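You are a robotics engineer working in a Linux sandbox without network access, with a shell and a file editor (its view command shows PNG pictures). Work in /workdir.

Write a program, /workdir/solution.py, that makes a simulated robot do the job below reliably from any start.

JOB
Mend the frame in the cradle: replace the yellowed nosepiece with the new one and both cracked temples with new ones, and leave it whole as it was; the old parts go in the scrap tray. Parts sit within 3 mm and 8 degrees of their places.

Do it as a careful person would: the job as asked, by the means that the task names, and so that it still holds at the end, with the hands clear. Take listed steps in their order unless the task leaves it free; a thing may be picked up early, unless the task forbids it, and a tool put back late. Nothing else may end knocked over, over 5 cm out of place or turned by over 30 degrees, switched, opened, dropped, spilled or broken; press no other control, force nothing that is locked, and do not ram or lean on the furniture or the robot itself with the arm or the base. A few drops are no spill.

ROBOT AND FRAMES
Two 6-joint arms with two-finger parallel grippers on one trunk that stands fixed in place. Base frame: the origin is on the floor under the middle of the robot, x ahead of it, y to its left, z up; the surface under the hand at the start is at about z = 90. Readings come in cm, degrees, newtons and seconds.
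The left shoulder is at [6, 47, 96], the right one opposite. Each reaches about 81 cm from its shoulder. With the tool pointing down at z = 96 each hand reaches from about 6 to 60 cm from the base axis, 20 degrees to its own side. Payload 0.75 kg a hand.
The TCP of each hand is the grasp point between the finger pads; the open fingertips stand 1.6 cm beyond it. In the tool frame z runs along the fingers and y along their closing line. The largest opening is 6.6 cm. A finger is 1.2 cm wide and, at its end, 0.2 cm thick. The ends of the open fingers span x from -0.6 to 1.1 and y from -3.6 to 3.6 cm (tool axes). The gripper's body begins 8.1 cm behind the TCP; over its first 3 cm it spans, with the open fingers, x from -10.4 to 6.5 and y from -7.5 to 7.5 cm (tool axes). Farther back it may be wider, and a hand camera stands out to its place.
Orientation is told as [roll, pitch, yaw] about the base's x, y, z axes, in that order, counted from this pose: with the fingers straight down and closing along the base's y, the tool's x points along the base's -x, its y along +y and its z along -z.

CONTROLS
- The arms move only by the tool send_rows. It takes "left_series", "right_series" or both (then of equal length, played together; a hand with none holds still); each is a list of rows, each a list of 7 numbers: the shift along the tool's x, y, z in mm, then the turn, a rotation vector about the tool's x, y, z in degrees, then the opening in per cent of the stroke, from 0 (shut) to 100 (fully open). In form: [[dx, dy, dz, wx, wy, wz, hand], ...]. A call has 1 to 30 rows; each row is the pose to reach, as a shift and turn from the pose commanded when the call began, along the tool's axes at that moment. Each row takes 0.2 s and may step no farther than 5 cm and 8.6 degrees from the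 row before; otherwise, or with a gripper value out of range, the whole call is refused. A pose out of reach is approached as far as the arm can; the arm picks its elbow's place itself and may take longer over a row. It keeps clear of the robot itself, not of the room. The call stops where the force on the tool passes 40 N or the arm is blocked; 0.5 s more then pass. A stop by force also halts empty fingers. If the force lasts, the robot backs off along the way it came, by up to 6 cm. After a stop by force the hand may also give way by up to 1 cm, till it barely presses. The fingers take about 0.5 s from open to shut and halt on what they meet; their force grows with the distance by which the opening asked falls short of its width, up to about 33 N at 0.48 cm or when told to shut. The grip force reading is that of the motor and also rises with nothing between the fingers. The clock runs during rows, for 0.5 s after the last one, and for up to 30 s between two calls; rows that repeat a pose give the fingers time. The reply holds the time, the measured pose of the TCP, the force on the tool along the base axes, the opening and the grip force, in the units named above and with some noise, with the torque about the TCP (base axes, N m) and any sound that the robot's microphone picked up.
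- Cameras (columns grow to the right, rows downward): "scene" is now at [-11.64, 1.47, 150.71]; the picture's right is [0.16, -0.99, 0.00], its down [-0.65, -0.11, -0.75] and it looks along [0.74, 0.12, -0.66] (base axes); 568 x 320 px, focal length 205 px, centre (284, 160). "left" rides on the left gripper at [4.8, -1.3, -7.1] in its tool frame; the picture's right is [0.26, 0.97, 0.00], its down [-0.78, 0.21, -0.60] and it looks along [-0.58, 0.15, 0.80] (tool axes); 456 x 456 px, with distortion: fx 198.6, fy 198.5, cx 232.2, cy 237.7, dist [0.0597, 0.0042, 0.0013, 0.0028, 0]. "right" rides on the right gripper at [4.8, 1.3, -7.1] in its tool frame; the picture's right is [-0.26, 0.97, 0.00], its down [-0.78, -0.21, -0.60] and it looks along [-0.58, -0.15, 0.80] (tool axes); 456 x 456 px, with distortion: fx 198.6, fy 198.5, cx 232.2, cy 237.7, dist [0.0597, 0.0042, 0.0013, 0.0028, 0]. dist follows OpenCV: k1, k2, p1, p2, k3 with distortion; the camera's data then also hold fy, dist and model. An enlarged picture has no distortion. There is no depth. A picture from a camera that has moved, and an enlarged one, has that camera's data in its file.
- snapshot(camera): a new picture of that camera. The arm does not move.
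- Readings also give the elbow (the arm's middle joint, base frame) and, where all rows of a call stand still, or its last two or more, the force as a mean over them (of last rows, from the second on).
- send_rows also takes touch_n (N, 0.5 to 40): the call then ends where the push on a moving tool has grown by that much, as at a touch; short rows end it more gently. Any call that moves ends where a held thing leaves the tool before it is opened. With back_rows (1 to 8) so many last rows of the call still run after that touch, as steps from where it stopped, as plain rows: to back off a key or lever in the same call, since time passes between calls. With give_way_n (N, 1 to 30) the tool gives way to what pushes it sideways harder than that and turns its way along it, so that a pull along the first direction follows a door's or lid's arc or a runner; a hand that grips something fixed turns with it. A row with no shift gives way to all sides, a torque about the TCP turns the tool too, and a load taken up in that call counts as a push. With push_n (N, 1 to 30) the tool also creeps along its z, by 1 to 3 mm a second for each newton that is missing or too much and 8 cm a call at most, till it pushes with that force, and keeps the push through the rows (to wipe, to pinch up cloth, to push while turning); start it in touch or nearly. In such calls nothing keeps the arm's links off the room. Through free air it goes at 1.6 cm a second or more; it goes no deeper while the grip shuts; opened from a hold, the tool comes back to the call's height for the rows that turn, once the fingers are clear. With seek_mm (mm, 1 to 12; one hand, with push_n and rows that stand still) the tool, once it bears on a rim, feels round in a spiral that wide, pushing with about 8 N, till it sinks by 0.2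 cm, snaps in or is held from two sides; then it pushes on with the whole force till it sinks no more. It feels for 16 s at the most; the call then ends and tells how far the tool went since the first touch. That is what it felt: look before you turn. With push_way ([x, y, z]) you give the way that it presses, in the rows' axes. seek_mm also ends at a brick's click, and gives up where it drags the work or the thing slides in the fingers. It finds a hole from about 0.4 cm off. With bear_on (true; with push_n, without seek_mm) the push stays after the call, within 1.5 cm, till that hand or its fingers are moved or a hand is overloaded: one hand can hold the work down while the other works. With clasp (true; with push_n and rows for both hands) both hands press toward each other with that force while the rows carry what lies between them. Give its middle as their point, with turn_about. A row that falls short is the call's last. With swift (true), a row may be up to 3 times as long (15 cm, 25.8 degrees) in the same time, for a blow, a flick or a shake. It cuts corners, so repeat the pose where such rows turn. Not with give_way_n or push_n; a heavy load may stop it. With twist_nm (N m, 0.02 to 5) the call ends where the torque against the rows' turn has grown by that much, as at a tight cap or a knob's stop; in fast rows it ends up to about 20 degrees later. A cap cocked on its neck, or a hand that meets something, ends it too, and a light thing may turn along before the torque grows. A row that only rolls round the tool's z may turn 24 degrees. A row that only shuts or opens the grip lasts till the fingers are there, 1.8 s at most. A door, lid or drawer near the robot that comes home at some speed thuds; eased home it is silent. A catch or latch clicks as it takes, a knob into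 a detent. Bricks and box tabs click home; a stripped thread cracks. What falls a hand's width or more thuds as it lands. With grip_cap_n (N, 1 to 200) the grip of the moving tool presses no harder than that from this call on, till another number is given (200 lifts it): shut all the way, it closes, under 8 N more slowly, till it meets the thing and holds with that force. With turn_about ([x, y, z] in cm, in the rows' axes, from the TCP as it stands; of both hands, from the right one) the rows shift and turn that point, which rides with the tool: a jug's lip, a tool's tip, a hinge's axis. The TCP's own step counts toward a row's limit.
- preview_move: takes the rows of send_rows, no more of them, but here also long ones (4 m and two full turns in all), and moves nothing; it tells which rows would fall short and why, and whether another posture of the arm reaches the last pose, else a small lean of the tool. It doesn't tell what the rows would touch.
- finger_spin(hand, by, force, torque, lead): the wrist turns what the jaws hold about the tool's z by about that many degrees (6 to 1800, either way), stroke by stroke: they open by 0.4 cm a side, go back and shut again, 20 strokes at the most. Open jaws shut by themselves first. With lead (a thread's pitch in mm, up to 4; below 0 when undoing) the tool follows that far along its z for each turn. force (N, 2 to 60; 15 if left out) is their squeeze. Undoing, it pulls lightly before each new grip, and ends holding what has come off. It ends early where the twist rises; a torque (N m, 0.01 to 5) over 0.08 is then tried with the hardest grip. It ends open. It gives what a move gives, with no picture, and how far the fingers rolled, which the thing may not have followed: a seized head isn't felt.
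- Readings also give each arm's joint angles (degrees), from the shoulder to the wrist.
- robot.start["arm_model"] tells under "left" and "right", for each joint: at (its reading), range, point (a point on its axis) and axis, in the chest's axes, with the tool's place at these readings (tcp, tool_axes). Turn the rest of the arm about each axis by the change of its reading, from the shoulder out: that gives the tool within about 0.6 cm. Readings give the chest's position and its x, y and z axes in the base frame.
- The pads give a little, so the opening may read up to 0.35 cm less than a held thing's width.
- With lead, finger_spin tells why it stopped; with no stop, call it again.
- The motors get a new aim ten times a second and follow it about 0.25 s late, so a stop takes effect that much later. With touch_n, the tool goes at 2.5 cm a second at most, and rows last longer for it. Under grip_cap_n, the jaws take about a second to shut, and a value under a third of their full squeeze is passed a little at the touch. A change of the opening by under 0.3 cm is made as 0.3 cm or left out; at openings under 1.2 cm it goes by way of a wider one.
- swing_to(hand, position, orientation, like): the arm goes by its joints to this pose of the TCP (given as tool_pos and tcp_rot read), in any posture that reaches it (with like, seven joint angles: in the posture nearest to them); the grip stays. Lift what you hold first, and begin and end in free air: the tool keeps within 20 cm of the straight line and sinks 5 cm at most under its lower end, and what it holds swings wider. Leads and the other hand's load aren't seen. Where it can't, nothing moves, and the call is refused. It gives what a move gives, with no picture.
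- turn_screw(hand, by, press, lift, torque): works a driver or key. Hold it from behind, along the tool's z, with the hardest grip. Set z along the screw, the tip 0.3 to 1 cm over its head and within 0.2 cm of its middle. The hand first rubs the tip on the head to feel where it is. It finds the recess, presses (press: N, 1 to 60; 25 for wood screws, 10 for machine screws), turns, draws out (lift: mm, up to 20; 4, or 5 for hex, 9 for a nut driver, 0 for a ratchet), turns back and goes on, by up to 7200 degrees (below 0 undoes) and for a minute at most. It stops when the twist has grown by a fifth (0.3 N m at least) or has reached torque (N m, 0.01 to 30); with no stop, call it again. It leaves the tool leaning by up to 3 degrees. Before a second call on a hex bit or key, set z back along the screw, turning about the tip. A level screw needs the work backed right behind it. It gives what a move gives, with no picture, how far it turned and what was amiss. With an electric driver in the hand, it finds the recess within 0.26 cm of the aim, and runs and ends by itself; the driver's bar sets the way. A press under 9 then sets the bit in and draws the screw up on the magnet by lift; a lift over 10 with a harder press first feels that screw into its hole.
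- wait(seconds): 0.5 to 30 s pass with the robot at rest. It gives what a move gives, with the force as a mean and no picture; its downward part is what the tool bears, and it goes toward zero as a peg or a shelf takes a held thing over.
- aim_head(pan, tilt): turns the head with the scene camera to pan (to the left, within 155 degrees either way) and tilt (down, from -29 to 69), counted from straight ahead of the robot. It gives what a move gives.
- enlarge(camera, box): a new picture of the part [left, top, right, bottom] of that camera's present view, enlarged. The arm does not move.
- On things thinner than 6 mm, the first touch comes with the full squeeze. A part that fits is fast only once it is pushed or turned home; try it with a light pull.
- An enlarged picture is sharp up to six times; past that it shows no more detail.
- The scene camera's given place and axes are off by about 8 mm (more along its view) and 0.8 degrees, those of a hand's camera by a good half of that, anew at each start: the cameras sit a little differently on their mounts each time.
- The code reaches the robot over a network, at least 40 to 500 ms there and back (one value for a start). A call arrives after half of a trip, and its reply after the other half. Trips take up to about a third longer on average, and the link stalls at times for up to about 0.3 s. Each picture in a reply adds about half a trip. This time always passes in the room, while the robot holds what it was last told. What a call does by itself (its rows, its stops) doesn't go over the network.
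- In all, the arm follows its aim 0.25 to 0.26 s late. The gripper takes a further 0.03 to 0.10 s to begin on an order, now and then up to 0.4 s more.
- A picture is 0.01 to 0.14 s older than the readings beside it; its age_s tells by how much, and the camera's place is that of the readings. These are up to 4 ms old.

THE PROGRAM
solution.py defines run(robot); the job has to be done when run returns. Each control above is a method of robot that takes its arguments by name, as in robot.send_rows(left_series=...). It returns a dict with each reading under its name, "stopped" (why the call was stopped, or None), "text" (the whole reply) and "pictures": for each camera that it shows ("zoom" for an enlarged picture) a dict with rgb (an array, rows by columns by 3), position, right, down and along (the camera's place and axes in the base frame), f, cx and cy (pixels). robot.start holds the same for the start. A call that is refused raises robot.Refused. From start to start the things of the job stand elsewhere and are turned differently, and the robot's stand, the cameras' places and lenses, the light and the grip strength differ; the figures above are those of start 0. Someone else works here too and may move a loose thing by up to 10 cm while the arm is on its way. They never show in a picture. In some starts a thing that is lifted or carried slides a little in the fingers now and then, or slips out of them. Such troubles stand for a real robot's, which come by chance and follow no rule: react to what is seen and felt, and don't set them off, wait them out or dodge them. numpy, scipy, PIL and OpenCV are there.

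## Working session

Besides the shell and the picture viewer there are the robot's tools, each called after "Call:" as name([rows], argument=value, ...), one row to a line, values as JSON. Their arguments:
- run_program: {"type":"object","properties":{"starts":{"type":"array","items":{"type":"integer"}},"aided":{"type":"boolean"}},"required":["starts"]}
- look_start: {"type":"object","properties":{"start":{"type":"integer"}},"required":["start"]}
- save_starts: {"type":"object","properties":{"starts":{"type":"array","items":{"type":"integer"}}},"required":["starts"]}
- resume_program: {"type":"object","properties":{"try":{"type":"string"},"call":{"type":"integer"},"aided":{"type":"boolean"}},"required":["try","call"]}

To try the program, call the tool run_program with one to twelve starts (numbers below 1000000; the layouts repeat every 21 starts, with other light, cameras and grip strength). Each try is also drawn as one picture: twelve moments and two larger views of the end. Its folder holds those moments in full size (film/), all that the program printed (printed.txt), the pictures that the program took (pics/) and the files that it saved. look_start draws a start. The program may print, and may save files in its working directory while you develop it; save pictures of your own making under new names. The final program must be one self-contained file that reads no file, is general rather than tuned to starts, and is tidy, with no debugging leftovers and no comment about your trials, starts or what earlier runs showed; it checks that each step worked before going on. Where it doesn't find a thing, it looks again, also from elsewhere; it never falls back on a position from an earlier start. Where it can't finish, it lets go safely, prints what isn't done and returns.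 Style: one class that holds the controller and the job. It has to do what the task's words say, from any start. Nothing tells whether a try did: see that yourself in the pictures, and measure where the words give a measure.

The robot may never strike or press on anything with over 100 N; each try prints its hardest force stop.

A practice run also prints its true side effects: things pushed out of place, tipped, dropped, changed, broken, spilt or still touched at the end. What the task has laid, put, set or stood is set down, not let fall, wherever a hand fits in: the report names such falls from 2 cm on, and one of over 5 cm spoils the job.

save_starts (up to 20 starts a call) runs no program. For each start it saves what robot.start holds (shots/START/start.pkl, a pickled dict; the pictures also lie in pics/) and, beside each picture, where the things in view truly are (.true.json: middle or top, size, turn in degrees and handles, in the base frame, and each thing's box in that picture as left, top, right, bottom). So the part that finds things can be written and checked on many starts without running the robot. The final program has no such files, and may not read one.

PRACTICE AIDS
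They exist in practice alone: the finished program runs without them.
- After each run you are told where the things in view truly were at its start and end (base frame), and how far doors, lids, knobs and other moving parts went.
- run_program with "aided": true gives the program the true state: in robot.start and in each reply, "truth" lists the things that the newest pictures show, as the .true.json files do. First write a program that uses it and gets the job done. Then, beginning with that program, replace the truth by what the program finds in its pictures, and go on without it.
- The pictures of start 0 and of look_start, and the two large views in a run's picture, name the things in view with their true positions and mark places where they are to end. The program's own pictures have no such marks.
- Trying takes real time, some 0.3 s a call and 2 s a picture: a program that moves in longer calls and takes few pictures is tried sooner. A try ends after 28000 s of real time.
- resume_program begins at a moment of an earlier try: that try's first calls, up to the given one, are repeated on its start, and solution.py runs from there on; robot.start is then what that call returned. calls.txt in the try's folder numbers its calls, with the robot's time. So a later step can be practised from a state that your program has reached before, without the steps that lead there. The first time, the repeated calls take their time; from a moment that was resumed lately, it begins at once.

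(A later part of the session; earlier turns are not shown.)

Call:
run_program(starts=[122,105,106,107,109,111,113,116,117,121])

```text
start 122: the program ran to its end; ended at 960 s after 551 calls; force stops 0; side effects: mend board tipped; mend board is still touched; picture: runs/042_start122/film.png
truly, at the start (base frame, cm): glasses front middle [40.0, 14.0, 91.8], turned -90.0 degrees; new nosepiece middle [46.0, 4.2, 90.6], turned -70.0 degrees; new temple middle [41.4, -10.6, 97.9], turned -89.0 degrees; yellowed nosepiece middle [40.2, 14.0, 92.6], turned -90.0 degrees; cracked temple middle [39.9, 20.4, 98.9], turned -90.0 degrees; cracked temple middle [39.9, 7.7, 98.9], turned -90.0 degrees; scrap tray top [39.5, 32.5, 90.4], turned -90.0 degrees; scrap tray middle [39.5, 32.5, 91.7], turned -90.0 degrees; optical screwdriver middle [54.7, 32.4, 90.5], turned -84.0 degrees; right bench top drawer middle [41.6, 13.0, 77.3], slid to -0.0 (shut 0.0, open 29.0); nose pad pliers middle [64.7, 23.1, 90.5], turned 80.0 degrees; black glasses case lid middle [57.0, 51.0, 94.6], turned to -0.0 degrees (shut 0.0, open 105.0); nose pad pliers arm middle [66.7, 22.4, 90.5], turned to -0.0 degrees (shut 0.0, open 25.0); spares board middle [37.8, -8.2, 91.7], turned -89.0 degrees; glasses case middle [57.0, 51.0, 91.4], turned -90.0 degrees; job tray middle [62.0, 1.0, 92.1], turned 0.0 degrees
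truly, at the end (base frame, cm): glasses front middle [38.6, 14.0, 92.1], turned -87.0 degrees; new nosepiece middle [38.9, 14.0, 92.9], turned -87.0 degrees; new temple middle [17.5, 23.8, 93.9], turned 154.0 degrees; new temple middle [14.3, 25.3, 90.7], turned 154.0 degrees; yellowed nosepiece middle [42.3, 33.3, 91.0], turned -56.0 degrees; cracked temple middle [39.9, 32.4, 90.6], turned -108.0 degrees; cracked temple middle [39.2, 35.4, 90.9], turned -140.0 degrees; scrap tray top [39.6, 33.3, 90.4], turned -91.0 degrees; scrap tray middle [39.6, 33.3, 91.7], turned -91.0 degrees; spares board middle [21.4, 28.1, 88.8], turned 155.0 degrees; optical screwdriver middle [54.7, 32.4, 90.5], turned -84.0 degrees; black glasses case lid middle [57.0, 51.0, 94.6], turned to -0.0 degrees (shut 0.0, open 105.0); glasses case middle [57.0, 51.0, 91.4], turned -90.0 degrees
truly, parts that move: right bench top drawer slides from 0 (shut) to 290 (open) mm: -0 at the start, -0 to -0 on the way, -0 at the end; black glasses case lid turns from 0 (shut) to 105 (open) degrees: -0 at the start, -0 to -0 on the way, -0 at the end; nose pad pliers arm turns from 0 (shut) to 25 (open) degrees: -0 at the start, -0 to -0 on the way, -0 at the end; blue round glasses left temple turns from 85 (shut) to 0 (open) degrees: 0 at the start, 0 to 0 on the way, 0 at the end; right bench third drawer slides from 0 (shut) to 290 (open) mm: 0 at the start, 0 to 0 on the way, 0 at the end; blue round glasses right temple turns from 85 (shut) to 0 (open) degrees: 0 at the start, 0 to 0 on the way, 0 at the end; frame warmer mode dial turns from 0 (shut) to 100 (open) degrees: 0 at the start, 0 to 0 on the way, 0 at the end; black round glasses right temple turns from 85 (shut) to 0 (open) degrees: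 0 at the start, 0 to 0 on the way, 0 at the end
the yellowed nosepiece can't be laid in the scrap tray
the new nosepiece isn't where it was seen
the left hand missed the new left temple
the new left temple isn't where it was seen
the left hand missed the new left temple
the left hand's camera doesn't find the frame
the spares board isn't found
the spares board isn't found
the spares board isn't found
the spares board isn't found
Not done: the new right temple isn't fitted.
Not done: the new left temple isn't fitted.

start 105: the program ran to its end; ended at 732 s after 493 calls; force stops 0; side effects: none; picture: runs/042_start105/film.png
truly, at the start (base frame, cm): glasses front middle [40.0, -1.0, 91.8], turned -90.0 degrees; new nosepiece middle [49.3, -25.4, 90.6], turned 81.0 degrees; new temple middle [39.6, -15.3, 97.9], turned -103.0 degrees; new temple middle [38.5, -19.9, 97.9], turned -103.0 degrees; cracked temple middle [39.9, 5.3, 98.9], turned -90.0 degrees; cracked temple middle [39.9, -7.4, 98.9], turned -90.0 degrees; scrap tray top [39.5, 17.5, 90.4], turned -90.0 degrees; spares board middle [35.6, -16.8, 91.7], turned -103.0 degrees; scrap tray middle [39.5, 17.5, 91.7], turned -90.0 degrees; blue round glasses left temple middle [55.4, -14.5, 92.9], turned to 0.0 degrees (shut 85.0, open 0.0); optical screwdriver middle [54.7, 17.4, 90.5], turned -84.0 degrees; right bench top drawer middle [41.6, -2.0, 77.3], slid to -0.0 (shut 0.0, open 29.0); job tray middle [62.0, -14.0, 92.1], turned 0.0 degrees; glasses middle [62.0, -22.0, 92.5], turned 0.0 degrees; black glasses case lid middle [57.0, 36.0, 94.6], turned to -0.0 degrees (shut 0.0, open 105.0); nose pad pliers middle [64.7, 8.1, 90.5], turned 80.0 degrees
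truly, at the end (base frame, cm): glasses front middle [36.6, 0.0, 92.9], turned 157.0 degrees; new temple middle [39.7, -8.9, 93.4], turned 157.0 degrees; new temple middle [28.3, -4.1, 91.5], turned 159.0 degrees; cracked temple middle [38.5, 18.3, 90.6], turned 42.0 degrees; cracked temple middle [39.2, 18.5, 91.0], turned 44.0 degrees; scrap tray top [39.5, 17.5, 90.4], turned -90.0 degrees; scrap tray middle [39.5, 17.5, 91.7], turned -90.0 degrees; spares board middle [35.4, -17.0, 91.7], turned -105.0 degrees; black glasses case lid middle [57.0, 36.0, 94.6], turned to -0.0 degrees (shut 0.0, open 105.0); glasses case middle [57.0, 36.0, 91.4], turned -90.0 degrees; optical screwdriver middle [54.7, 17.4, 90.5], turned -84.0 degrees
truly, parts that move: blue round glasses left temple turns from 85 (shut) to 0 (open) degrees: 0 at the start, 0 to 0 on the way, 0 at the end; right bench top drawer slides from 0 (shut) to 290 (open) mm: -0 at the start, -0 to -0 on the way, -0 at the end; black glasses case lid turns from 0 (shut) to 105 (open) degrees: -0 at the start, -0 to -0 on the way, -0 at the end; right bench third drawer slides from 0 (shut) to 290 (open) mm: 0 at the start, 0 to 0 on the way, 0 at the end; nose pad pliers arm turns from 0 (shut) to 25 (open) degrees: -0 at the start, -0 to -0 on the way, -0 at the end; blue round glasses right temple turns from 85 (shut) to 0 (open) degrees: 0 at the start, 0 to 0 on the way, 0 at the end; frame warmer mode dial turns from 0 (shut) to 100 (open) degrees: 0 at the start, 0 to 0 on the way, 0 at the end
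the new right temple didn't snap home
the new right temple didn't snap home
the new right temple didn't snap home
the new right temple didn't snap home
Not done: the new right temple isn't fitted.

start 106: the program ran to its end; ended at 484 s after 287 calls; force stops 0; side effects: none; picture: runs/042_start106/film.png
truly, at the start (base frame, cm): glasses front middle [40.0, -1.0, 91.8], turned -90.0 degrees; new nosepiece middle [50.3, -10.8, 90.6], turned 49.0 degrees; new temple middle [37.8, -19.0, 97.9], turned -79.0 degrees; new temple middle [38.7, -23.7, 97.9], turned -79.0 degrees; yellowed nosepiece middle [40.2, -1.0, 92.6], turned -90.0 degrees; cracked temple middle [39.9, 5.4, 98.9], turned -90.0 degrees; cracked temple middle [39.9, -7.3, 98.9], turned -90.0 degrees; scrap tray top [39.5, 17.5, 90.4], turned -90.0 degrees; scrap tray middle [39.5, 17.5, 91.7], turned -90.0 degrees; optical screwdriver middle [54.7, 17.4, 90.5], turned -84.0 degrees; right bench top drawer middle [41.6, -2.0, 77.3], slid to -0.0 (shut 0.0, open 29.0); spares board middle [34.7, -22.0, 91.7], turned -79.0 degrees; black glasses case lid middle [57.0, 36.0, 94.6], turned to -0.0 degrees (shut 0.0, open 105.0); blue round glasses left temple middle [55.4, -14.5, 92.9], turned to 0.0 degrees (shut 85.0, open 0.0); nose pad pliers middle [64.7, 8.1, 90.5], turned 80.0 degrees; glasses case middle [57.0, 36.0, 91.4], turned -90.0 degrees
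truly, at the end (base frame, cm): glasses front middle [40.0, -0.9, 91.8], turned -89.0 degrees; new nosepiece middle [50.3, -10.8, 90.6], turned 49.0 degrees; new temple middle [39.7, 5.4, 98.9], turned -89.0 degrees; new temple middle [40.0, -7.3, 98.9], turned -89.0 degrees; yellowed nosepiece middle [37.4, 17.7, 91.2], turned -73.0 degrees; cracked temple middle [38.6, 16.9, 90.6], turned -125.0 degrees; cracked temple middle [38.7, 17.5, 91.1], turned -123.0 degrees; scrap tray top [39.5, 17.5, 90.4], turned -90.0 degrees; spares board middle [34.6, -22.0, 91.7], turned -80.0 degrees; scrap tray middle [39.5, 17.5, 91.7], turned -90.0 degrees; black glasses case lid middle [57.0, 36.0, 94.6], turned to -0.0 degrees (shut 0.0, open 105.0); glasses case middle [57.0, 36.0, 91.4], turned -90.0 degrees; glasses middle [54.0, 57.4, 92.1], turned -84.0 degrees; optical screwdriver middle [54.7, 17.4, 90.5], turned -84.0 degrees
truly, parts that move: right bench top drawer slides from 0 (shut) to 290 (open) mm: -0 at the start, -0 to -0 on the way, -0 at the end; black glasses case lid turns from 0 (shut) to 105 (open) degrees: -0 at the start, -0 to -0 on the way, -0 at the end; blue round glasses left temple turns from 85 (shut) to 0 (open) degrees: 0 at the start, 0 to 0 on the way, 0 at the end; nose pad pliers arm turns from 0 (shut) to 25 (open) degrees: -0 at the start, -0 to -0 on the way, -0 at the end; right bench third drawer slides from 0 (shut) to 290 (open) mm: 0 at the start, 0 to 0 on the way, 0 at the end; blue round glasses right temple turns from 85 (shut) to 0 (open) degrees: 0 at the start, 0 to 0 on the way, 0 at the end; black round glasses right temple turns from 85 (shut) to 0 (open) degrees: 0 at the start, 0 to 0 on the way, 0 at the end
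there is no way to take the new nosepiece
there is no way to take the new nosepiece
there is no way to take the new nosepiece
there is no way to take the new nosepiece
Not done: the new nosepiece isn't fitted.

start 107: the program ran to its end; ended at 506 s after 328 calls; force stops 0; side effects: none; picture: runs/042_start107/film.png
truly, at the start (base frame, cm): glasses front middle [40.0, 19.0, 91.8], turned -90.0 degrees; new nosepiece middle [47.2, 28.2, 90.6], turned -128.0 degrees; new temple middle [44.5, 2.5, 97.9], turned -82.0 degrees; new temple middle [45.2, -2.2, 97.9], turned -82.0 degrees; yellowed nosepiece middle [40.2, 19.0, 92.6], turned -90.0 degrees; cracked temple middle [39.9, 25.4, 98.9], turned -90.0 degrees; cracked temple middle [39.9, 12.7, 98.9], turned -90.0 degrees; scrap tray top [39.5, 37.5, 90.4], turned -90.0 degrees; scrap tray middle [39.5, 37.5, 91.7], turned -90.0 degrees; optical screwdriver middle [54.7, 37.4, 90.5], turned -84.0 degrees; black glasses case lid middle [57.0, 56.0, 94.6], turned to -0.0 degrees (shut 0.0, open 105.0); glasses case middle [57.0, 56.0, 91.4], turned -90.0 degrees; nose pad pliers middle [64.7, 28.1, 90.5], turned 80.0 degrees; nose pad pliers arm middle [66.7, 27.4, 90.5], turned to -0.0 degrees (shut 0.0, open 25.0); right bench top drawer middle [41.6, 18.0, 77.3], slid to -0.0 (shut 0.0, open 29.0); frame warmer mode dial middle [73.8, 51.0, 95.8], turned to 0.0 degrees (shut 0.0, open 100.0)
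truly, at the end (base frame, cm): glasses front middle [40.0, 18.9, 91.8], turned -91.0 degrees; new nosepiece middle [40.1, 18.9, 92.6], turned -91.0 degrees; new temple middle [40.0, 25.3, 98.9], turned -91.0 degrees; new temple middle [39.7, 12.6, 98.9], turned -91.0 degrees; yellowed nosepiece middle [35.2, 36.8, 91.0], turned 117.0 degrees; cracked temple middle [40.5, 34.9, 90.6], turned -83.0 degrees; cracked temple middle [38.7, 34.1, 91.1], turned -83.0 degrees; scrap tray top [39.5, 37.5, 90.4], turned -90.0 degrees; scrap tray middle [39.5, 37.5, 91.7], turned -90.0 degrees; optical screwdriver middle [54.7, 37.4, 90.5], turned -84.0 degrees; black glasses case lid middle [57.0, 56.0, 94.6], turned to -0.0 degrees (shut 0.0, open 105.0); glasses case middle [57.0, 56.0, 91.4], turned -90.0 degrees
truly, parts that move: black glasses case lid turns from 0 (shut) to 105 (open) degrees: -0 at the start, -0 to -0 on the way, -0 at the end; nose pad pliers arm turns from 0 (shut) to 25 (open) degrees: -0 at the start, -0 to -0 on the way, -0 at the end; right bench top drawer slides from 0 (shut) to 290 (open) mm: -0 at the start, -0 to -0 on the way, -0 at the end; frame warmer mode dial turns from 0 (shut) to 100 (open) degrees: 0 at the start, 0 to 0 on the way, 0 at the end; blue round glasses left temple turns from 85 (shut) to 0 (open) degrees: 0 at the start, 0 to 0 on the way, 0 at the end; right bench third drawer slides from 0 (shut) to 290 (open) mm: 0 at the start, 0 to 0 on the way, 0 at the end; blue round glasses right temple turns from 85 (shut) to 0 (open) degrees: 0 at the start, 0 to 0 on the way, 0 at the end

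start 109: the program ran to its end; ended at 102 s after 87 calls; force stops 0; side effects: none; picture: runs/042_start109/film.png
truly, at the start (base frame, cm): glasses front middle [40.0, 19.0, 91.8], turned -90.0 degrees; new nosepiece middle [29.2, 7.8, 90.6], turned 122.0 degrees; new temple middle [43.6, 5.4, 97.9], turned -81.0 degrees; new temple middle [44.4, 0.6, 97.9], turned -81.0 degrees; cracked temple middle [39.9, 25.4, 98.9], turned -90.0 degrees; cracked temple middle [39.9, 12.7, 98.9], turned -90.0 degrees; scrap tray top [39.5, 37.5, 90.4], turned -90.0 degrees; scrap tray middle [39.5, 37.5, 91.7], turned -90.0 degrees; optical screwdriver middle [54.7, 37.4, 90.5], turned -84.0 degrees; spares board middle [40.5, 2.5, 91.7], turned -81.0 degrees
truly, at the end (base frame, cm): glasses front middle [40.0, 19.0, 91.8], turned -90.0 degrees; new nosepiece middle [29.2, 7.8, 90.6], turned 122.0 degrees; new temple middle [43.6, 5.4, 97.9], turned -81.0 degrees; new temple middle [44.4, 0.6, 97.9], turned -81.0 degrees; yellowed nosepiece middle [40.2, 19.0, 92.6], turned -90.0 degrees; cracked temple middle [39.9, 25.4, 98.9], turned -90.0 degrees; cracked temple middle [39.9, 12.7, 98.9], turned -90.0 degrees; scrap tray top [39.5, 37.5, 90.4], turned -90.0 degrees; scrap tray middle [39.5, 37.5, 91.7], turned -90.0 degrees; optical screwdriver middle [54.7, 37.4, 90.5], turned -84.0 degrees
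truly, parts that move: black glasses case lid turns from 0 (shut) to 105 (open) degrees: -0 at the start, -0 to -0 on the way, -0 at the end
the frame isn't found
the frame isn't found
the frame isn't found
the frame isn't found
Not done: the cracked left temple isn't in the scrap tray.
Not done: the cracked right temple isn't in the scrap tray.
Not done: the yellowed nosepiece isn't in the scrap tray.
Not done: the new nosepiece isn't fitted.
Not done: the new right temple isn't fitted.
Not done: the new left temple isn't fitted.

start 111: the program ran to its end; ended at 472 s after 333 calls; force stops 0; side effects: none; picture: runs/042_start111/film.png
truly, at the start (base frame, cm): glasses front middle [45.0, 19.0, 91.8], turned -90.0 degrees; new nosepiece middle [35.3, 17.3, 90.6], turned -32.0 degrees; new temple middle [44.3, 5.3, 97.9], turned -84.0 degrees; new temple middle [44.8, 0.5, 97.9], turned -84.0 degrees; cracked temple middle [44.9, 25.4, 98.9], turned -90.0 degrees; cracked temple middle [44.9, 12.7, 98.9], turned -90.0 degrees; scrap tray top [44.5, 37.5, 90.4], turned -90.0 degrees; scrap tray middle [44.5, 37.5, 91.7], turned -90.0 degrees; spares board middle [41.0, 2.5, 91.7], turned -84.0 degrees; optical screwdriver middle [59.7, 37.4, 90.5], turned -84.0 degrees; right bench top drawer middle [46.6, 18.0, 77.3], slid to -0.0 (shut 0.0, open 29.0); blue round glasses left temple middle [60.4, 5.5, 92.9], turned to 0.0 degrees (shut 85.0, open 0.0)
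truly, at the end (base frame, cm): glasses front middle [45.0, 18.9, 91.8], turned -91.0 degrees; new nosepiece middle [45.1, 18.9, 92.6], turned -91.0 degrees; new temple middle [45.0, 25.3, 98.9], turned -91.0 degrees; new temple middle [44.7, 12.6, 98.9], turned -91.0 degrees; yellowed nosepiece middle [44.4, 37.7, 91.5], turned -92.0 degrees; cracked temple middle [45.0, 38.4, 90.6], turned 100.0 degrees; cracked temple middle [44.9, 40.1, 90.9], turned -126.0 degrees; scrap tray top [44.5, 37.5, 90.4], turned -90.0 degrees; scrap tray middle [44.5, 37.5, 91.7], turned -90.0 degrees; optical screwdriver middle [59.7, 37.4, 90.5], turned -84.0 degrees
truly, parts that move: right bench top drawer slides from 0 (shut) to 290 (open) mm: -0 at the start, -0 to -0 on the way, -0 at the end; blue round glasses left temple turns from 85 (shut) to 0 (open) degrees: 0 at the start, 0 to 0 on the way, 0 at the end; right bench third drawer slides from 0 (shut) to 290 (open) mm: 0 at the start, 0 to 0 on the way, 0 at the end; blue round glasses right temple turns from 85 (shut) to 0 (open) degrees: 0 at the start, 0 to 0 on the way, 0 at the end; nose pad pliers arm turns from 0 (shut) to 25 (open) degrees: -0 at the start, -0 to -0 on the way, -0 at the end; black glasses case lid turns from 0 (shut) to 105 (open) degrees: -0 at the start, -0 to -0 on the way, -0 at the end; frame warmer mode dial turns from 0 (shut) to 100 (open) degrees: 0 at the start, 0 to 0 on the way, 0 at the end

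start 113: the program ran to its end; ended at 512 s after 357 calls; force stops 0; side effects: none; picture: runs/042_start113/film.png
truly, at the start (base frame, cm): glasses front middle [40.0, 9.0, 91.8], turned -90.0 degrees; new nosepiece middle [47.4, 13.5, 90.6], turned -134.0 degrees; new temple middle [42.3, -7.7, 97.9], turned -79.0 degrees; new temple middle [43.2, -12.4, 97.9], turned -79.0 degrees; yellowed nosepiece middle [40.2, 9.0, 92.6], turned -90.0 degrees; cracked temple middle [39.9, 15.4, 98.9], turned -90.0 degrees; cracked temple middle [39.9, 2.7, 98.9], turned -90.0 degrees; scrap tray top [39.5, 27.5, 90.4], turned -90.0 degrees; scrap tray middle [39.5, 27.5, 91.7], turned -90.0 degrees; optical screwdriver middle [54.7, 27.4, 90.5], turned -84.0 degrees; black glasses case lid middle [57.0, 46.0, 94.6], turned to -0.0 degrees (shut 0.0, open 105.0); glasses case middle [57.0, 46.0, 91.4], turned -90.0 degrees; nose pad pliers middle [64.7, 18.1, 90.5], turned 80.0 degrees; right bench top drawer middle [41.6, 8.0, 77.3], slid to -0.0 (shut 0.0, open 29.0); nose pad pliers arm middle [66.7, 17.4, 90.5], turned to -0.0 degrees (shut 0.0, open 25.0); blue round glasses left temple middle [55.4, -4.5, 92.9], turned to 0.0 degrees (shut 85.0, open 0.0)
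truly, at the end (base frame, cm): glasses front middle [40.0, 9.0, 91.8], turned -91.0 degrees; new nosepiece middle [40.2, 9.0, 92.6], turned -91.0 degrees; new temple middle [39.9, 15.4, 98.9], turned -91.0 degrees; new temple middle [39.8, 2.6, 98.9], turned -89.0 degrees; yellowed nosepiece middle [34.9, 26.8, 91.2], turned -75.0 degrees; cracked temple middle [39.8, 27.3, 90.6], turned 80.0 degrees; cracked temple middle [39.0, 24.6, 90.9], turned 73.0 degrees; scrap tray top [39.4, 27.5, 90.4], turned -90.0 degrees; scrap tray middle [39.4, 27.5, 91.7], turned -90.0 degrees; black glasses case lid middle [57.0, 46.0, 94.6], turned to -0.0 degrees (shut 0.0, open 105.0); optical screwdriver middle [54.7, 27.4, 90.5], turned -84.0 degrees; glasses case middle [57.0, 46.0, 91.4], turned -90.0 degrees; spares board middle [39.2, -10.7, 91.7], turned -80.0 degrees
truly, parts that move: black glasses case lid turns from 0 (shut) to 105 (open) degrees: -0 at the start, -0 to -0 on the way, -0 at the end; right bench top drawer slides from 0 (shut) to 290 (open) mm: -0 at the start, -0 to -0 on the way, -0 at the end; nose pad pliers arm turns from 0 (shut) to 25 (open) degrees: -0 at the start, -0 to -0 on the way, -0 at the end; blue round glasses left temple turns from 85 (shut) to 0 (open) degrees: 0 at the start, 0 to 0 on the way, 0 at the end; blue round glasses right temple turns from 85 (shut) to 0 (open) degrees: 0 at the start, 0 to 0 on the way, 0 at the end; right bench third drawer slides from 0 (shut) to 290 (open) mm: 0 at the start, 0 to 0 on the way, 0 at the end; frame warmer mode dial turns from 0 (shut) to 100 (open) degrees: 0 at the start, 0 to 0 on the way, 0 at the end

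start 116: the program ran to its end; ended at 687 s after 418 calls; force stops 0; side effects: none; picture: runs/042_start116/film.png
truly, at the start (base frame, cm): glasses front middle [40.0, -1.0, 91.8], turned -90.0 degrees; new temple middle [40.3, -17.2, 97.9], turned -97.0 degrees; new temple middle [39.7, -22.0, 97.9], turned -97.0 degrees; yellowed nosepiece middle [40.2, -1.0, 92.6], turned -90.0 degrees; cracked temple middle [39.9, 5.4, 98.9], turned -90.0 degrees; cracked temple middle [39.9, -7.3, 98.9], turned -90.0 degrees; scrap tray top [39.5, 17.5, 90.4], turned -90.0 degrees; scrap tray middle [39.5, 17.5, 91.7], turned -90.0 degrees; optical screwdriver middle [54.7, 17.4, 90.5], turned -84.0 degrees; spares board middle [36.5, -19.2, 91.7], turned -97.0 degrees; right bench top drawer middle [41.6, -2.0, 77.3], slid to -0.0 (shut 0.0, open 29.0); black glasses case lid middle [57.0, 36.0, 94.6], turned to -0.0 degrees (shut 0.0, open 105.0); blue round glasses left temple middle [55.4, -14.5, 92.9], turned to 0.0 degrees (shut 85.0, open 0.0); nose pad pliers middle [64.7, 8.1, 90.5], turned 80.0 degrees; glasses case middle [57.0, 36.0, 91.4], turned -90.0 degrees
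truly, at the end (base frame, cm): glasses front middle [40.0, -1.0, 91.8], turned -90.0 degrees; new nosepiece middle [39.2, -1.9, 92.0], turned -170.0 degrees; new temple middle [39.8, 5.3, 98.9], turned -90.0 degrees; new temple middle [39.9, -7.4, 98.9], turned -90.0 degrees; yellowed nosepiece middle [39.0, 17.6, 91.3], turned -108.0 degrees; cracked temple middle [39.9, 17.5, 90.6], turned 76.0 degrees; cracked temple middle [40.0, 19.7, 90.9], turned -138.0 degrees; scrap tray top [39.5, 17.5, 90.4], turned -90.0 degrees; spares board middle [36.4, -19.2, 91.7], turned -97.0 degrees; scrap tray middle [39.5, 17.5, 91.7], turned -90.0 degrees; black glasses case lid middle [57.0, 36.0, 94.6], turned to -0.0 degrees (shut 0.0, open 105.0); glasses case middle [57.0, 36.0, 91.4], turned -90.0 degrees; glasses middle [54.0, 57.4, 92.1], turned -84.0 degrees; optical screwdriver middle [54.7, 17.4, 90.5], turned -84.0 degrees
truly, parts that move: right bench top drawer slides from 0 (shut) to 290 (open) mm: -0 at the start, -0 to -0 on the way, -0 at the end; black glasses case lid turns from 0 (shut) to 105 (open) degrees: -0 at the start, -0 to -0 on the way, -0 at the end; blue round glasses left temple turns from 85 (shut) to 0 (open) degrees: 0 at the start, 0 to 0 on the way, 0 at the end; right bench third drawer slides from 0 (shut) to 290 (open) mm: 0 at the start, 0 to 0 on the way, 0 at the end; blue round glasses right temple turns from 85 (shut) to 0 (open) degrees: 0 at the start, 0 to 0 on the way, 0 at the end; nose pad pliers arm turns from 0 (shut) to 25 (open) degrees: -0 at the start, -0 to -0 on the way, -0 at the end; black round glasses right temple turns from 85 (shut) to 0 (open) degrees: 0 at the start, 0 to 0 on the way, 0 at the end; frame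 warmer mode dial turns from 0 (shut) to 100 (open) degrees: 0 at the start, 0 to 0 on the way, 0 at the end
the right arm has no free way
the new nosepiece didn't snap home
there is no way to take the new nosepiece
there is no way to take the new nosepiece
there is no way to take the new nosepiece
Not done: the new nosepiece isn't fitted.

start 117: the program ran to its end; ended at 494 s after 321 calls; force stops 0; side effects: none; picture: runs/042_start117/film.png
truly, at the start (base frame, cm): glasses front middle [45.0, -6.0, 91.8], turned -90.0 degrees; new nosepiece middle [35.0, -13.7, 90.6], turned -80.0 degrees; new temple middle [45.6, -22.7, 97.9], turned -78.0 degrees; new temple middle [46.6, -27.4, 97.9], turned -78.0 degrees; yellowed nosepiece middle [45.1, -6.0, 92.6], turned -90.0 degrees; cracked temple middle [44.9, 0.3, 98.9], turned -90.0 degrees; cracked temple middle [44.9, -12.4, 98.9], turned -90.0 degrees; scrap tray top [44.5, 12.5, 90.4], turned -90.0 degrees; scrap tray middle [44.5, 12.5, 91.7], turned -90.0 degrees; optical screwdriver middle [59.7, 12.4, 90.5], turned -84.0 degrees; right bench top drawer middle [46.6, -7.0, 77.3], slid to -0.0 (shut 0.0, open 29.0); spares board middle [42.6, -25.8, 91.7], turned -78.0 degrees
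truly, at the end (base frame, cm): glasses front middle [45.0, -5.9, 91.8], turned -90.0 degrees; new nosepiece middle [45.1, -5.9, 92.6], turned -90.0 degrees; new temple middle [44.9, 0.4, 98.9], turned -90.0 degrees; new temple middle [44.8, -12.3, 98.9], turned -90.0 degrees; cracked temple middle [44.4, 12.0, 90.6], turned 73.0 degrees; cracked temple middle [43.9, 14.1, 90.9], turned -139.0 degrees; scrap tray top [44.3, 11.9, 90.4], turned -90.0 degrees; spares board middle [42.5, -25.6, 91.7], turned -78.0 degrees; scrap tray middle [44.3, 11.9, 91.7], turned -90.0 degrees; black glasses case lid middle [62.0, 31.0, 94.6], turned to -0.0 degrees (shut 0.0, open 105.0); glasses middle [59.0, 52.4, 92.1], turned -84.0 degrees
truly, parts that move: right bench top drawer slides from 0 (shut) to 290 (open) mm: -0 at the start, -0 to -0 on the way, -0 at the end; black glasses case lid turns from 0 (shut) to 105 (open) degrees: -0 at the start, -0 to -0 on the way, -0 at the end; blue round glasses left temple turns from 85 (shut) to 0 (open) degrees: 0 at the start, 0 to 0 on the way, 0 at the end; right bench third drawer slides from 0 (shut) to 290 (open) mm: 0 at the start, 0 to 0 on the way, 0 at the end; nose pad pliers arm turns from 0 (shut) to 25 (open) degrees: -0 at the start, -0 to -0 on the way, -0 at the end; frame warmer mode dial turns from 0 (shut) to 100 (open) degrees: 0 at the start, 0 to 0 on the way, 0 at the end; blue round glasses right temple turns from 85 (shut) to 0 (open) degrees: 0 at the start, 0 to 0 on the way, 0 at the end

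start 121: the program ran to its end; ended at 480 s after 324 calls; force stops 0; side effects: none; picture: runs/042_start121/film.png
truly, at the start (base frame, cm): glasses front middle [40.0, -1.0, 91.8], turned -90.0 degrees; new temple middle [39.8, -16.1, 97.9], turned -69.0 degrees; new temple middle [41.5, -20.6, 97.9], turned -69.0 degrees; yellowed nosepiece middle [40.2, -1.0, 92.6], turned -90.0 degrees; cracked temple middle [39.9, 5.4, 98.9], turned -90.0 degrees; cracked temple middle [39.9, -7.3, 98.9], turned -90.0 degrees; scrap tray top [39.5, 17.5, 90.4], turned -90.0 degrees; spares board middle [37.3, -19.7, 91.7], turned -69.0 degrees; scrap tray middle [39.5, 17.5, 91.7], turned -90.0 degrees; blue round glasses left temple middle [55.4, -14.5, 92.9], turned to 0.0 degrees (shut 85.0, open 0.0); optical screwdriver middle [54.7, 17.4, 90.5], turned -84.0 degrees; glasses middle [62.0, -22.0, 92.5], turned 0.0 degrees; job tray middle [62.0, -14.0, 92.1], turned 0.0 degrees; right bench top drawer middle [41.6, -2.0, 77.3], slid to -0.0 (shut 0.0, open 29.0); blue round glasses right temple middle [68.6, -14.5, 92.9], turned to 0.0 degrees (shut 85.0, open 0.0); black glasses case lid middle [57.0, 36.0, 94.6], turned to -0.0 degrees (shut 0.0, open 105.0)
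truly, at the end (base frame, cm): glasses front middle [40.0, -1.0, 91.8], turned -89.0 degrees; new nosepiece middle [40.1, -1.0, 92.6], turned -88.0 degrees; new temple middle [39.7, 5.4, 98.9], turned -90.0 degrees; new temple middle [40.0, -7.3, 98.9], turned -89.0 degrees; yellowed nosepiece middle [38.7, 17.3, 91.5], turned -124.0 degrees; cracked temple middle [39.7, 16.7, 90.6], turned 82.0 degrees; cracked temple middle [39.6, 19.5, 90.9], turned -140.0 degrees; scrap tray top [39.4, 17.6, 90.4], turned -90.0 degrees; spares board middle [37.4, -19.7, 91.7], turned -69.0 degrees; scrap tray middle [39.4, 17.6, 91.7], turned -90.0 degrees; black glasses case lid middle [57.0, 36.0, 94.6], turned to -0.0 degrees (shut 0.0, open 105.0); glasses case middle [57.0, 36.0, 91.4], turned -90.0 degrees; glasses middle [54.0, 57.4, 92.1], turned -84.0 degrees; optical screwdriver middle [54.7, 17.4, 90.5], turned -84.0 degrees
truly, parts that move: blue round glasses left temple turns from 85 (shut) to 0 (open) degrees: 0 at the start, 0 to 0 on the way, 0 at the end; right bench top drawer slides from 0 (shut) to 290 (open) mm: -0 at the start, -0 to -0 on the way, -0 at the end; blue round glasses right temple turns from 85 (shut) to 0 (open) degrees: 0 at the start, 0 to 0 on the way, 0 at the end; black glasses case lid turns from 0 (shut) to 105 (open) degrees: -0 at the start, -0 to -0 on the way, -0 at the end; right bench third drawer slides from 0 (shut) to 290 (open) mm: 0 at the start, 0 to 0 on the way, 0 at the end; nose pad pliers arm turns from 0 (shut) to 25 (open) degrees: -0 at the start, -0 to -0 on the way, -0 at the end; frame warmer mode dial turns from 0 (shut) to 100 (open) degrees: 0 at the start, 0 to 0 on the way, 0 at the end; black round glasses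 right temple turns from 85 (shut) to 0 (open) degrees: 0 at the start, 0 to 0 on the way, 0 at the end
```

```bash
cd /workdir; python3 dev/rep.py 42 | cut -c1-900
```

```text
042_start105 |pull:l,lv1.2 g0.74 pop@-15 drop0.8 a8.53 |pull:l,lv1.2 g0.67 pop@6 drop1.0 a17.77 |pull:l,lv2.0 g2.11 pop@14 drop0.9 a3.00 g1.85 |pick#170 ins(4)#209 snap@-15 a0.40 g0.32 |pick#247 snap@-6 ins(4)#277 a2.96 g0.31 |pick#296 [!! the new right temple didn't snap home] [!! the new right temple didn't snap home] [!! the new right temple didn't snap home] [!! the new right temple didn't snap home] [!! Not done: the new right temple isn't fitted.] END 493 calls cpu 54
042_start106 |pull:l,lv1.2 g0.73 pop@6 drop0.7 a7.48 |pull:l,lv1.4 g0.66 pop@-16 drop1.1 a16.64 |pull:l,lv1.9 g2.15 pop@14 drop0.5 (no nosepiece#160) a3.25 [!! there is no way to take the new nosepiece] [!! there is no way to take the new nosepiece] [!! there is no way to take the new nosepiece] [!! there is no way to take the new nosepiece] g0.33 |pick#193 snap@-9 ins(4)#227 a3.18 g0.33 |pick#246 snap@-6 ins(4)#283 a4.54 [!! Not done: the new nosepiece isn't fitted.] END 287 calls cpu 64
042_start107 |pull:l,lv1.9 g0.84 pop@6 (no tray#66) (no tray#67) drop0.3 a5.87 |pull:l,lv1.4 g0.65 pop@-14 drop0.9 a10.88 |pull:l,lv1.8 g2.12 pop@-19 drop0.4 a2.77 g1.6 |pick#176 ins(4)#212 snap@-18 a1.65 g0.32 |pick#243 snap@-9 ins(4)#276 a4.43 g0.32 |pick#293 snap@-6 ins(4)#325 a5.88 END 328 calls cpu 44
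042_start109 (no frame#8) (no frame#12) (no frame#17) [!! the frame isn't found] (no frame#28) (no frame#32) (no frame#38) [!! the frame isn't found] (no frame#50) (no frame#54) (no frame#60) [!! the frame isn't found] (no frame#73) (no frame#77) (no frame#82) [!! the frame isn't found] [!! Not done: the cracked left temple isn't in the scrap tray.] [!! Not done: the cracked right temple isn't in the scrap tray.] [!! Not done: the yellowed nosepiece isn't in the scrap tray.] [!! Not done: the new nosepiece isn't fitted.] [!! Not done: the new right temple isn't fitted.] [!! Not done: the new left temple isn't fitted.] END 87 calls cpu 9
042_start111 |pull:l,lv1.9 g0.86 pop@-17 drop0.8 a6.95 |pull:l,lv1.6 g0.76 pop@-18 drop0.8 a15.69 |pull:l,lv1.8 g1.96 pop@-23 drop0.3 a3.53 g1.66 |pick#170 ins(5)#213 snap@-18 a2.25 g0.32 |pick#243 snap@-6 ins(4)#275 a4.27 g0.32 |pick#292 snap@-9 ins(4)#330 a8.21 END 333 calls cpu 32
042_start113 |pull:l,lv1.2 g0.73 pop@-12 drop0.7 a8.33 |pull:l,lv1.3 g0.65 pop@10 drop1.3 a16.29 |pull:l,lv1.8 g2.13 pop@14 drop0.3 a3.05 g1.7 |pick#182 ins(4)#214 snap@-15 a1.49 g0.73 |pick#247 snap@-12 ins(4)#285 a5.13 g0.32 |pick#303 snap@-15 ins(5)#353 a2.77 END 357 calls cpu 39
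042_start116 |pull:l,lv1.2 g0.73 pop@8 drop0.8 a5.10 |pull:l,lv1.2 g0.66 pop@-15 drop0.7 a10.39 |pull:l,lv1.7 g2.13 pop@-25 [!! the right arm has no free way] drop0.5 a2.86 g1.71 |pick#172 aside g1.65 |pick#187 ins(4)#219 (no nosepiece#244) [!! the new nosepiece didn't snap home] (no nosepiece#254) (no nosepiece#256) (no nosepiece#259) (no nosepiece#261) (no nosepiece#263) (no nosepiece#264) (no nosepiece#274) (no nosepiece#277) (no nosepiece#279) (no nosepiece#281) (no nosepiece#284) (no nosepiece#288) (no nosepiece#292) [!! there is no way to take the new nosepiece] [!! there is no way to take the new nosepiece] [!! there is no way to take the new nosepiece] g0.32 |pick#324 snap@-6 ins(5)#367 a3.69 g0.32 |pick#382 snap@-9 ins(4)#415 a4.56 [!! Not done: the new nosepiece isn't fitted.] END 418 calls cpu 73
042_start117 |pull:l,lv1.2 g0.74 pop@4 drop0.9 a5.01 |pull:l,lv1.3 g0.65 pop@8 drop1.1 a9.79 |pull:l,lv1.7 g1.97 pop@10 drop0.4 a2.70 g1.74 |pick#166 ins(5)#206 snap@-18 a1.95 g0.32 |pick#237 snap@-12 ins(4)#269 a3.82 g0.32 |pick#283 snap@-9 ins(4)#318 a4.30 END 321 calls cpu 42
042_start121 |pull:l,lv1.2 g0.76 pop@8 drop0.6 (no temple#70) a3.45 |pull:l,lv1.4 g0.65 pop@8 drop0.8 (no temple#113) a5.70 |pull:l,lv1.9 g2.1 pop@-24 drop0.3 a2.99 g1.76 |pick#170 ins(4)#202 snap@-18 a2.49 g0.32 |pick#235 snap@-15 ins(4)#271 a2.73 g0.32 |pick#288 snap@-6 ins(4)#321 a4.07 END 324 calls cpu 44
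042_start122 |pull:l,lv1.9 g0.83 pop@-21 drop0.9 a8.31 |pull:l,lv1.4 g0.66 pop@6 drop1.2 a15.26 |pull:l,lv1.7 g2.11 pop@16 (no tray#168) [!! the yellowed nosepiece can't be laid in the scrap tray] drop0.8 a2.66 (no nosepiece#195) (no nosepiece#199) [!! the new nosepiece isn't where it was seen] g1.62 |pick#223 ins(5)#261 snap@-12 a2.04 [!! the left hand missed the new left temple] (no temple#301) (no temple#307) [!! the new left temple isn't where it was seen] (no temple#322) [!! the left hand missed the new left temple] g0.78 |pick#354 [!! the left hand's camera doesn't find the frame] (no board#377) (no board#382) (no board#394) (no board#398) (no board#400) (no board#404) (no board#407) (no board#410) (no board#414) (no board#419) (no board#430) (no board#441) [!! the spares board isn't found] (no board#449) (no board#454) (no board#465) (no board#476) [!! the spares board isn't found
```

View /workdir/runs/042_start122/film.png

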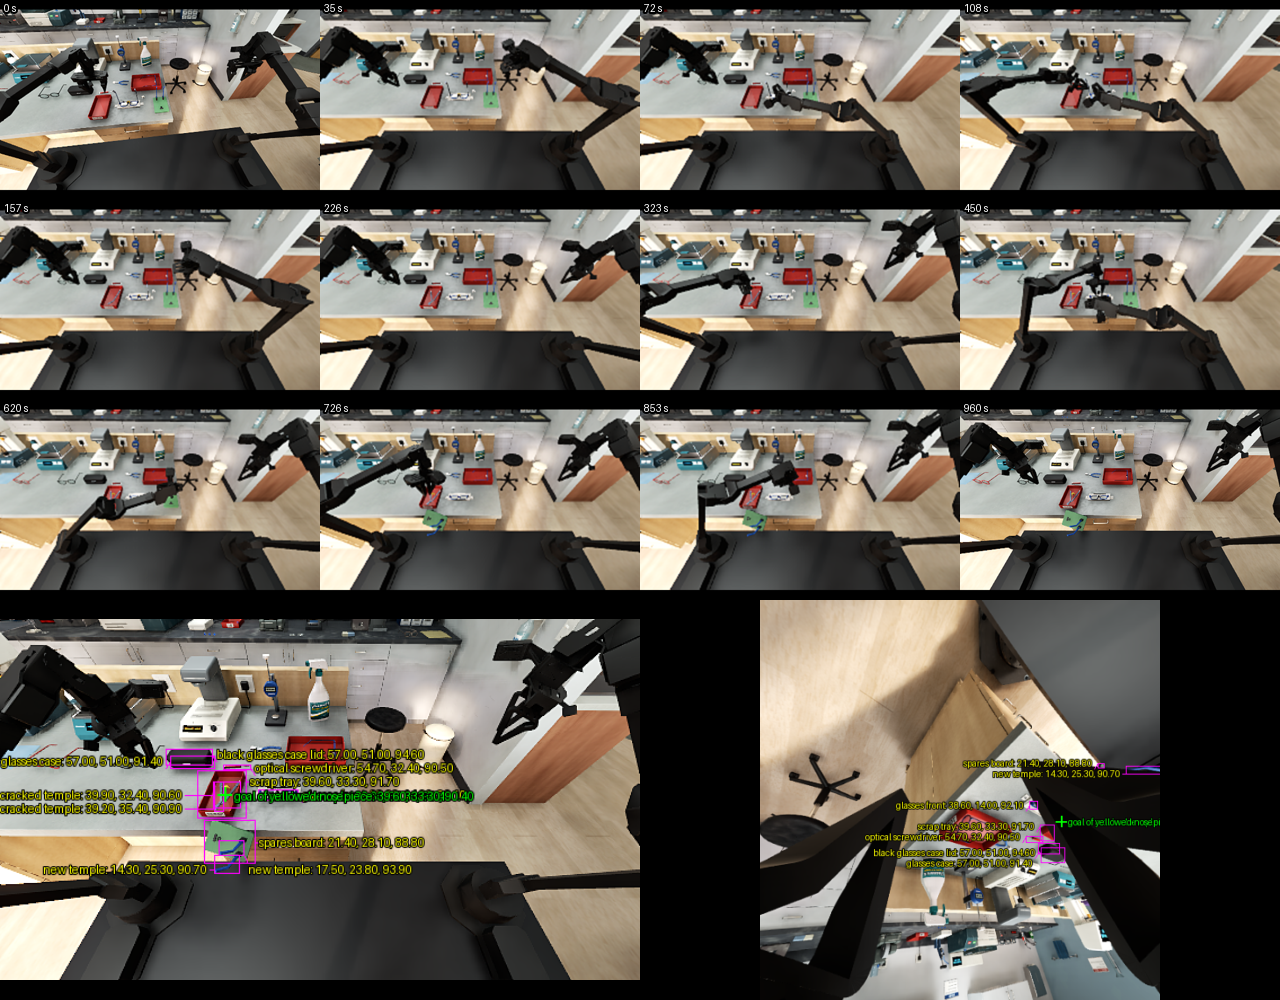

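```bash
cd /workdir; grep -v "bear " runs/042_start122/log.txt | awk '/MARK pull16/,/MARK pick223/' | cut -c1-150; echo ......; grep -v "bear " runs/042_start122/log.txt | awk '/MARK press/,/note 377/' | cut -c1-150
```

```text
MARK pull162 call 162 t 284.0 cpu 20
  travel 163 right (26.0 -38.0 116.4 | 45 10 -0)
  travel 165 left (43.2 33.5 97.7 | 14 29 -91)
  note 166 scrap tray True 0.58 98 (38.99 32.69 90.00 | yaw 2 lean 0)
  travel 167 left (42.6 33.5 97.7 | 16 29 -91)
  note 168 scrap tray False 0.47 80 (38.72 32.66 90.00 | yaw 2 lean 0)
  note 169 scrap tray True 0.57 104 (39.25 33.67 90.10 | yaw -6 lean 1)
  travel 170 left (35.5 33.4 97.7 | -172 28 -91)
  note 172 scrap tray True 0.67 119 (39.07 32.97 90.00 | yaw 0 lean 0)
!! the yellowed nosepiece can't be laid in the scrap tray
  travel 178 left (42.8 33.6 97.7 | 14 29 -91)
  note 180 scrap tray True 0.53 89 (38.97 32.70 90.00 | yaw 2 lean 0)
   >> 182 stopped in row 10 (left hand): the force on the tool changed by as much as was asked; the commanded pose now lies on the row's line, as far 
  let go 183 yellowed nosepiece tray (43.68 33.46 91.86 | yaw 31 lean 30) low 91.17
MARK discard184 call 184 t 330.5 cpu 21
  travel 185 left (26.0 38.0 116.4 | -45 10 0)
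  note 190 yellowed nosepiece False 0.00 0 None
  shows 191 yellowed nosepiece True area 2.66
FETCH new nosepiece left 93 (45.3 4.8 90.5 | -99 10 -111) spot None score 2.3
  travel 192 left (44.4 5.5 100.4 | -60 10 0)
  note 193 new nosepiece True 0.79 138 (47.75 4.23 90.64 | yaw 15 lean 20)
FETCH new nosepiece left 87 (47.1 4.0 90.7 | -52 10 -64) spot None score 3.2
  travel 194 left (46.7 4.5 94.1 | -52 10 -64)
  note 195 new nosepiece False 0.20 91 (47.68 4.05 90.52 | yaw 15 lean 20)
FETCH new nosepiece left 86 (47.1 4.0 90.7 | -52 10 116) spot None score 3.2
  travel 196 left (47.0 7.9 99.7 | -90 20 180)
  note 197 new nosepiece True 0.59 105 (47.68 4.74 90.32 | yaw 16 lean 20)
FETCH new nosepiece left 447 (46.7 5.2 90.3 | -86 8 -178) spot (31.45 1.55 90.51 | yaw -90 lean 20) score 0.9
  travel 198 left (46.7 5.7 93.8 | -86 8 -178)
  note 199 new nosepiece False 0.29 102 (47.50 4.81 89.75 | yaw 16 lean 20)
FETCH new nosepiece left 374 (46.7 5.2 90.3 | -73 8 2) spot (30.96 1.68 90.51 | yaw -120 lean 20) score 0.9
  travel 200 left (46.6 7.0 95.6 | -90 10 180)
  note 201 new nosepiece True 0.57 115 (47.35 4.61 90.39 | yaw 15 lean 20)
!! the new nosepiece isn't where it was seen
   >> 205 right hand out of reach, approached as far as the arm can: row 3 (row 3: joint 5 at its end (1 is at the shoulder); short by 1.5 cm and 1.0 
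  travel 206 left (26.0 38.0 116.4 | -45 10 0)
  travel 207 right (26.0 -38.0 116.4 | 45 10 -0)
FETCH new nosepiece left 92 (46.6 4.4 90.4 | -98 10 71) spot None score 2.9
  travel 208 left (43.1 6.5 99.4 | -30 20 180)
  note 210 new nosepiece True 0.67 114 (47.41 4.19 90.72 | yaw 15 lean 20)
FETCH new nosepiece left 86 (46.8 4.0 90.7 | -54 11 115) spot None score 3.0
  travel 211 left (46.4 4.5 94.2 | -54 11 115)
  note 212 new nosepiece True 0.76 185 (47.35 4.33 90.57 | yaw 15 lean 22)
  trim 221 [0.19 0.37 0.27 0.19 0.04] -> [ 0.07 -0.01 -0.17]
  gripped 222 1.62 [-0.03  0.12 -0.23]
MARK pick223 call 223 t 407.6 cpu 36
......
MARK press276 call 276 t 476.0 cpu 45
  travel 277 left (26.0 38.0 116.4 | -45 10 0)
  shows 278 new nosepiece True area 2.04
FETCH new left temple left 222 (42.5 -4.6 95.6 | 1 54 0) spot None score 2.1
FETCH new right temple right 492 (41.8 -8.9 97.2 | 91 54 -0) spot None score 1.8
FETCH new left temple left 222 (42.5 -4.6 95.6 | 1 54 0) spot None score 2.2
  note 279 spares board True 0.98 142 (37.34 -7.12 90.00 | yaw 1 lean 0)
FETCH new left temple left 222 (42.5 -4.6 95.6 | 1 54 0) spot None score 2.1
  travel 281 left (37.8 -0.8 101.4 | -90 30 180)
  note 282 spares board True 0.79 176 (38.68 -7.80 89.36 | yaw -2 lean 1)
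FETCH new left temple left 222 (43.9 -5.6 95.0 | -2 55 1) spot None score 2.0
  travel 283 left (41.0 -5.5 97.1 | -2 55 1)
  note 284 new left temple True 0.59 115 (43.10 -5.93 91.19 | yaw -2 lean 1)
  trim 288 [0.39 0.11] -> [ 0.15 -0.1  -0.04]
!! the left hand missed the new left temple
  travel 295 left (26.0 38.0 116.4 | -45 10 0)
  note 296 spares board True 0.90 134 (37.35 -7.19 90.00 | yaw 1 lean 0)
FETCH new left temple left 386 (41.8 -5.3 95.8 | -89 62 -0) spot None score 1.8
  travel 297 left (37.8 -0.9 101.4 | -90 30 180)
  note 298 spares board True 0.75 178 (38.73 -7.86 89.42 | yaw -2 lean 1)
FETCH new left temple left 386 (43.2 -6.2 95.3 | -92 62 1) spot None score 1.8
  travel 299 left (43.4 -3.2 96.9 | -92 62 1)
  note 301 new left temple False 0.00 0 (43.31 -5.65 91.07 | yaw -2 lean 1)
FETCH new left temple left 602 (43.2 -6.3 96.8 | -92 62 1) spot None score 1.8
  travel 302 left (39.2 -1.5 100.9 | -90 30 180)
  note 304 spares board True 0.76 159 (38.82 -7.80 89.31 | yaw -2 lean 1)
FETCH new left temple left 602 (43.3 -6.1 96.7 | -92 62 1) spot None score 1.8
  travel 305 left (43.4 -3.0 98.3 | -92 62 1)
  note 307 new left temple False 0.00 0 (43.38 -5.55 90.97 | yaw -2 lean 1)
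FETCH new left temple left 600 (43.3 -6.1 96.6 | -91 54 1) spot None score 1.8
  travel 308 left (39.2 -1.5 100.8 | -90 30 180)
  note 310 spares board True 0.74 156 (38.76 -7.81 89.29 | yaw -2 lean 1)
!! the new left temple isn't where it was seen
   >> 314 right hand out of reach, approached as far as the arm can: row 2 (row 2: joint 5 at its end (1 is at the shoulder); short by 0.5 cm and 0.0 
  travel 315 left (26.0 38.0 116.4 | -45 10 0)
  travel 316 right (26.0 -38.0 116.4 | 45 10 -0)
  note 317 spares board True 0.91 135 (37.36 -7.20 90.00 | yaw 0 lean 0)
FETCH new left temple left 222 (42.5 -4.8 95.6 | 0 54 -0) spot None score 1.8
  travel 318 left (37.8 -0.9 101.4 | -90 30 180)
  note 319 spares board True 0.82 183 (38.72 -7.85 89.40 | yaw -2 lean 1)
FETCH new left temple left 600 (43.2 -6.2 96.7 | -92 54 1) spot None score 1.8
  travel 320 left (43.3 -3.4 98.7 | -92 54 1)
  note 322 new left temple False 0.02 3 (42.87 -5.68 91.05 | yaw -2 lean 0)
FETCH new left temple left 222 (44.0 -5.7 95.1 | -2 54 0) spot None score 1.7
  travel 323 left (39.1 -1.5 100.9 | -90 30 180)
  note 325 spares board True 0.75 154 (38.75 -7.83 89.27 | yaw -2 lean 1)
FETCH new left temple left 222 (44.0 -5.6 94.9 | -2 55 0) spot None score 1.8
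  travel 326 left (41.1 -5.5 96.9 | -2 55 0)
  note 327 new left temple True 0.52 102 (43.29 -5.96 91.03 | yaw -2 lean 1)
  trim 331 [0.24 0.06] -> [ 0.06  0.03 -0.15]
!! the left hand missed the new left temple
  travel 338 left (26.0 38.0 116.4 | -45 10 0)
  note 340 spares board True 0.91 135 (37.42 -7.15 90.00 | yaw 1 lean 0)
FETCH new left temple left 6 (42.6 -4.7 94.6 | 1 54 -0) spot None score 1.8
  travel 341 left (37.9 -0.8 101.4 | -90 30 180)
  note 342 spares board True 0.81 177 (38.76 -7.82 89.40 | yaw -2 lean 1)
FETCH new left temple left 6 (44.0 -5.7 94.1 | -2 55 1) spot None score 1.7
  travel 343 left (41.2 -5.6 96.1 | -2 55 1)
  note 344 new left temple True 0.59 106 (43.11 -6.10 91.21 | yaw -2 lean 1)
  trim 352 [0.38 0.31 0.18 0.05] -> [-0.15 -0.04  0.13]
  gripped 353 0.78 [-0.11 -0.04  0.19]
MARK pick354 call 354 t 654.7 cpu 50
  travel 355 left (36.2 20.8 99.8 | -1 54 -1)
  locate 356 left False (0.0, 0) [0. 0. 0.]
  travel 357 left (36.1 16.8 102.3 | -1 54 -1)
  locate 358 left False (0.0, 0) [0. 0. 0.]
  travel 359 left (33.8 24.9 101.5 | -1 54 -1)
  locate 360 left False (0.0, 0) [0. 0. 0.]
  travel 361 left (38.8 20.8 100.9 | -1 39 -1)
  locate 362 left False (0.0, 0) [0. 0. 0.]
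!! the left hand's camera doesn't find the frame
   >> 366 right hand out of reach, approached as far as the arm can: row 2 (row 2: joint 5 at its end (1 is at the shoulder); short by 0.6 cm and 0.0 
  travel 367 right (26.0 -38.0 116.4 | 45 10 -0)
  travel 368 left (30.4 17.7 96.7 | 75 36 180)
  let go 371 new left temple bench (31.33 20.55 91.31 | yaw -117 lean 90) low 90.75
  travel 373 left (26.0 38.0 116.4 | -45 10 0)
  note 374 spares board False 0.00 0 (40.79 -9.49 90.00 | yaw -11 lean 0)
  note 377 spares board False 0.30 52 (23.19 26.83 90.00 | yaw -90 lean 0)
```

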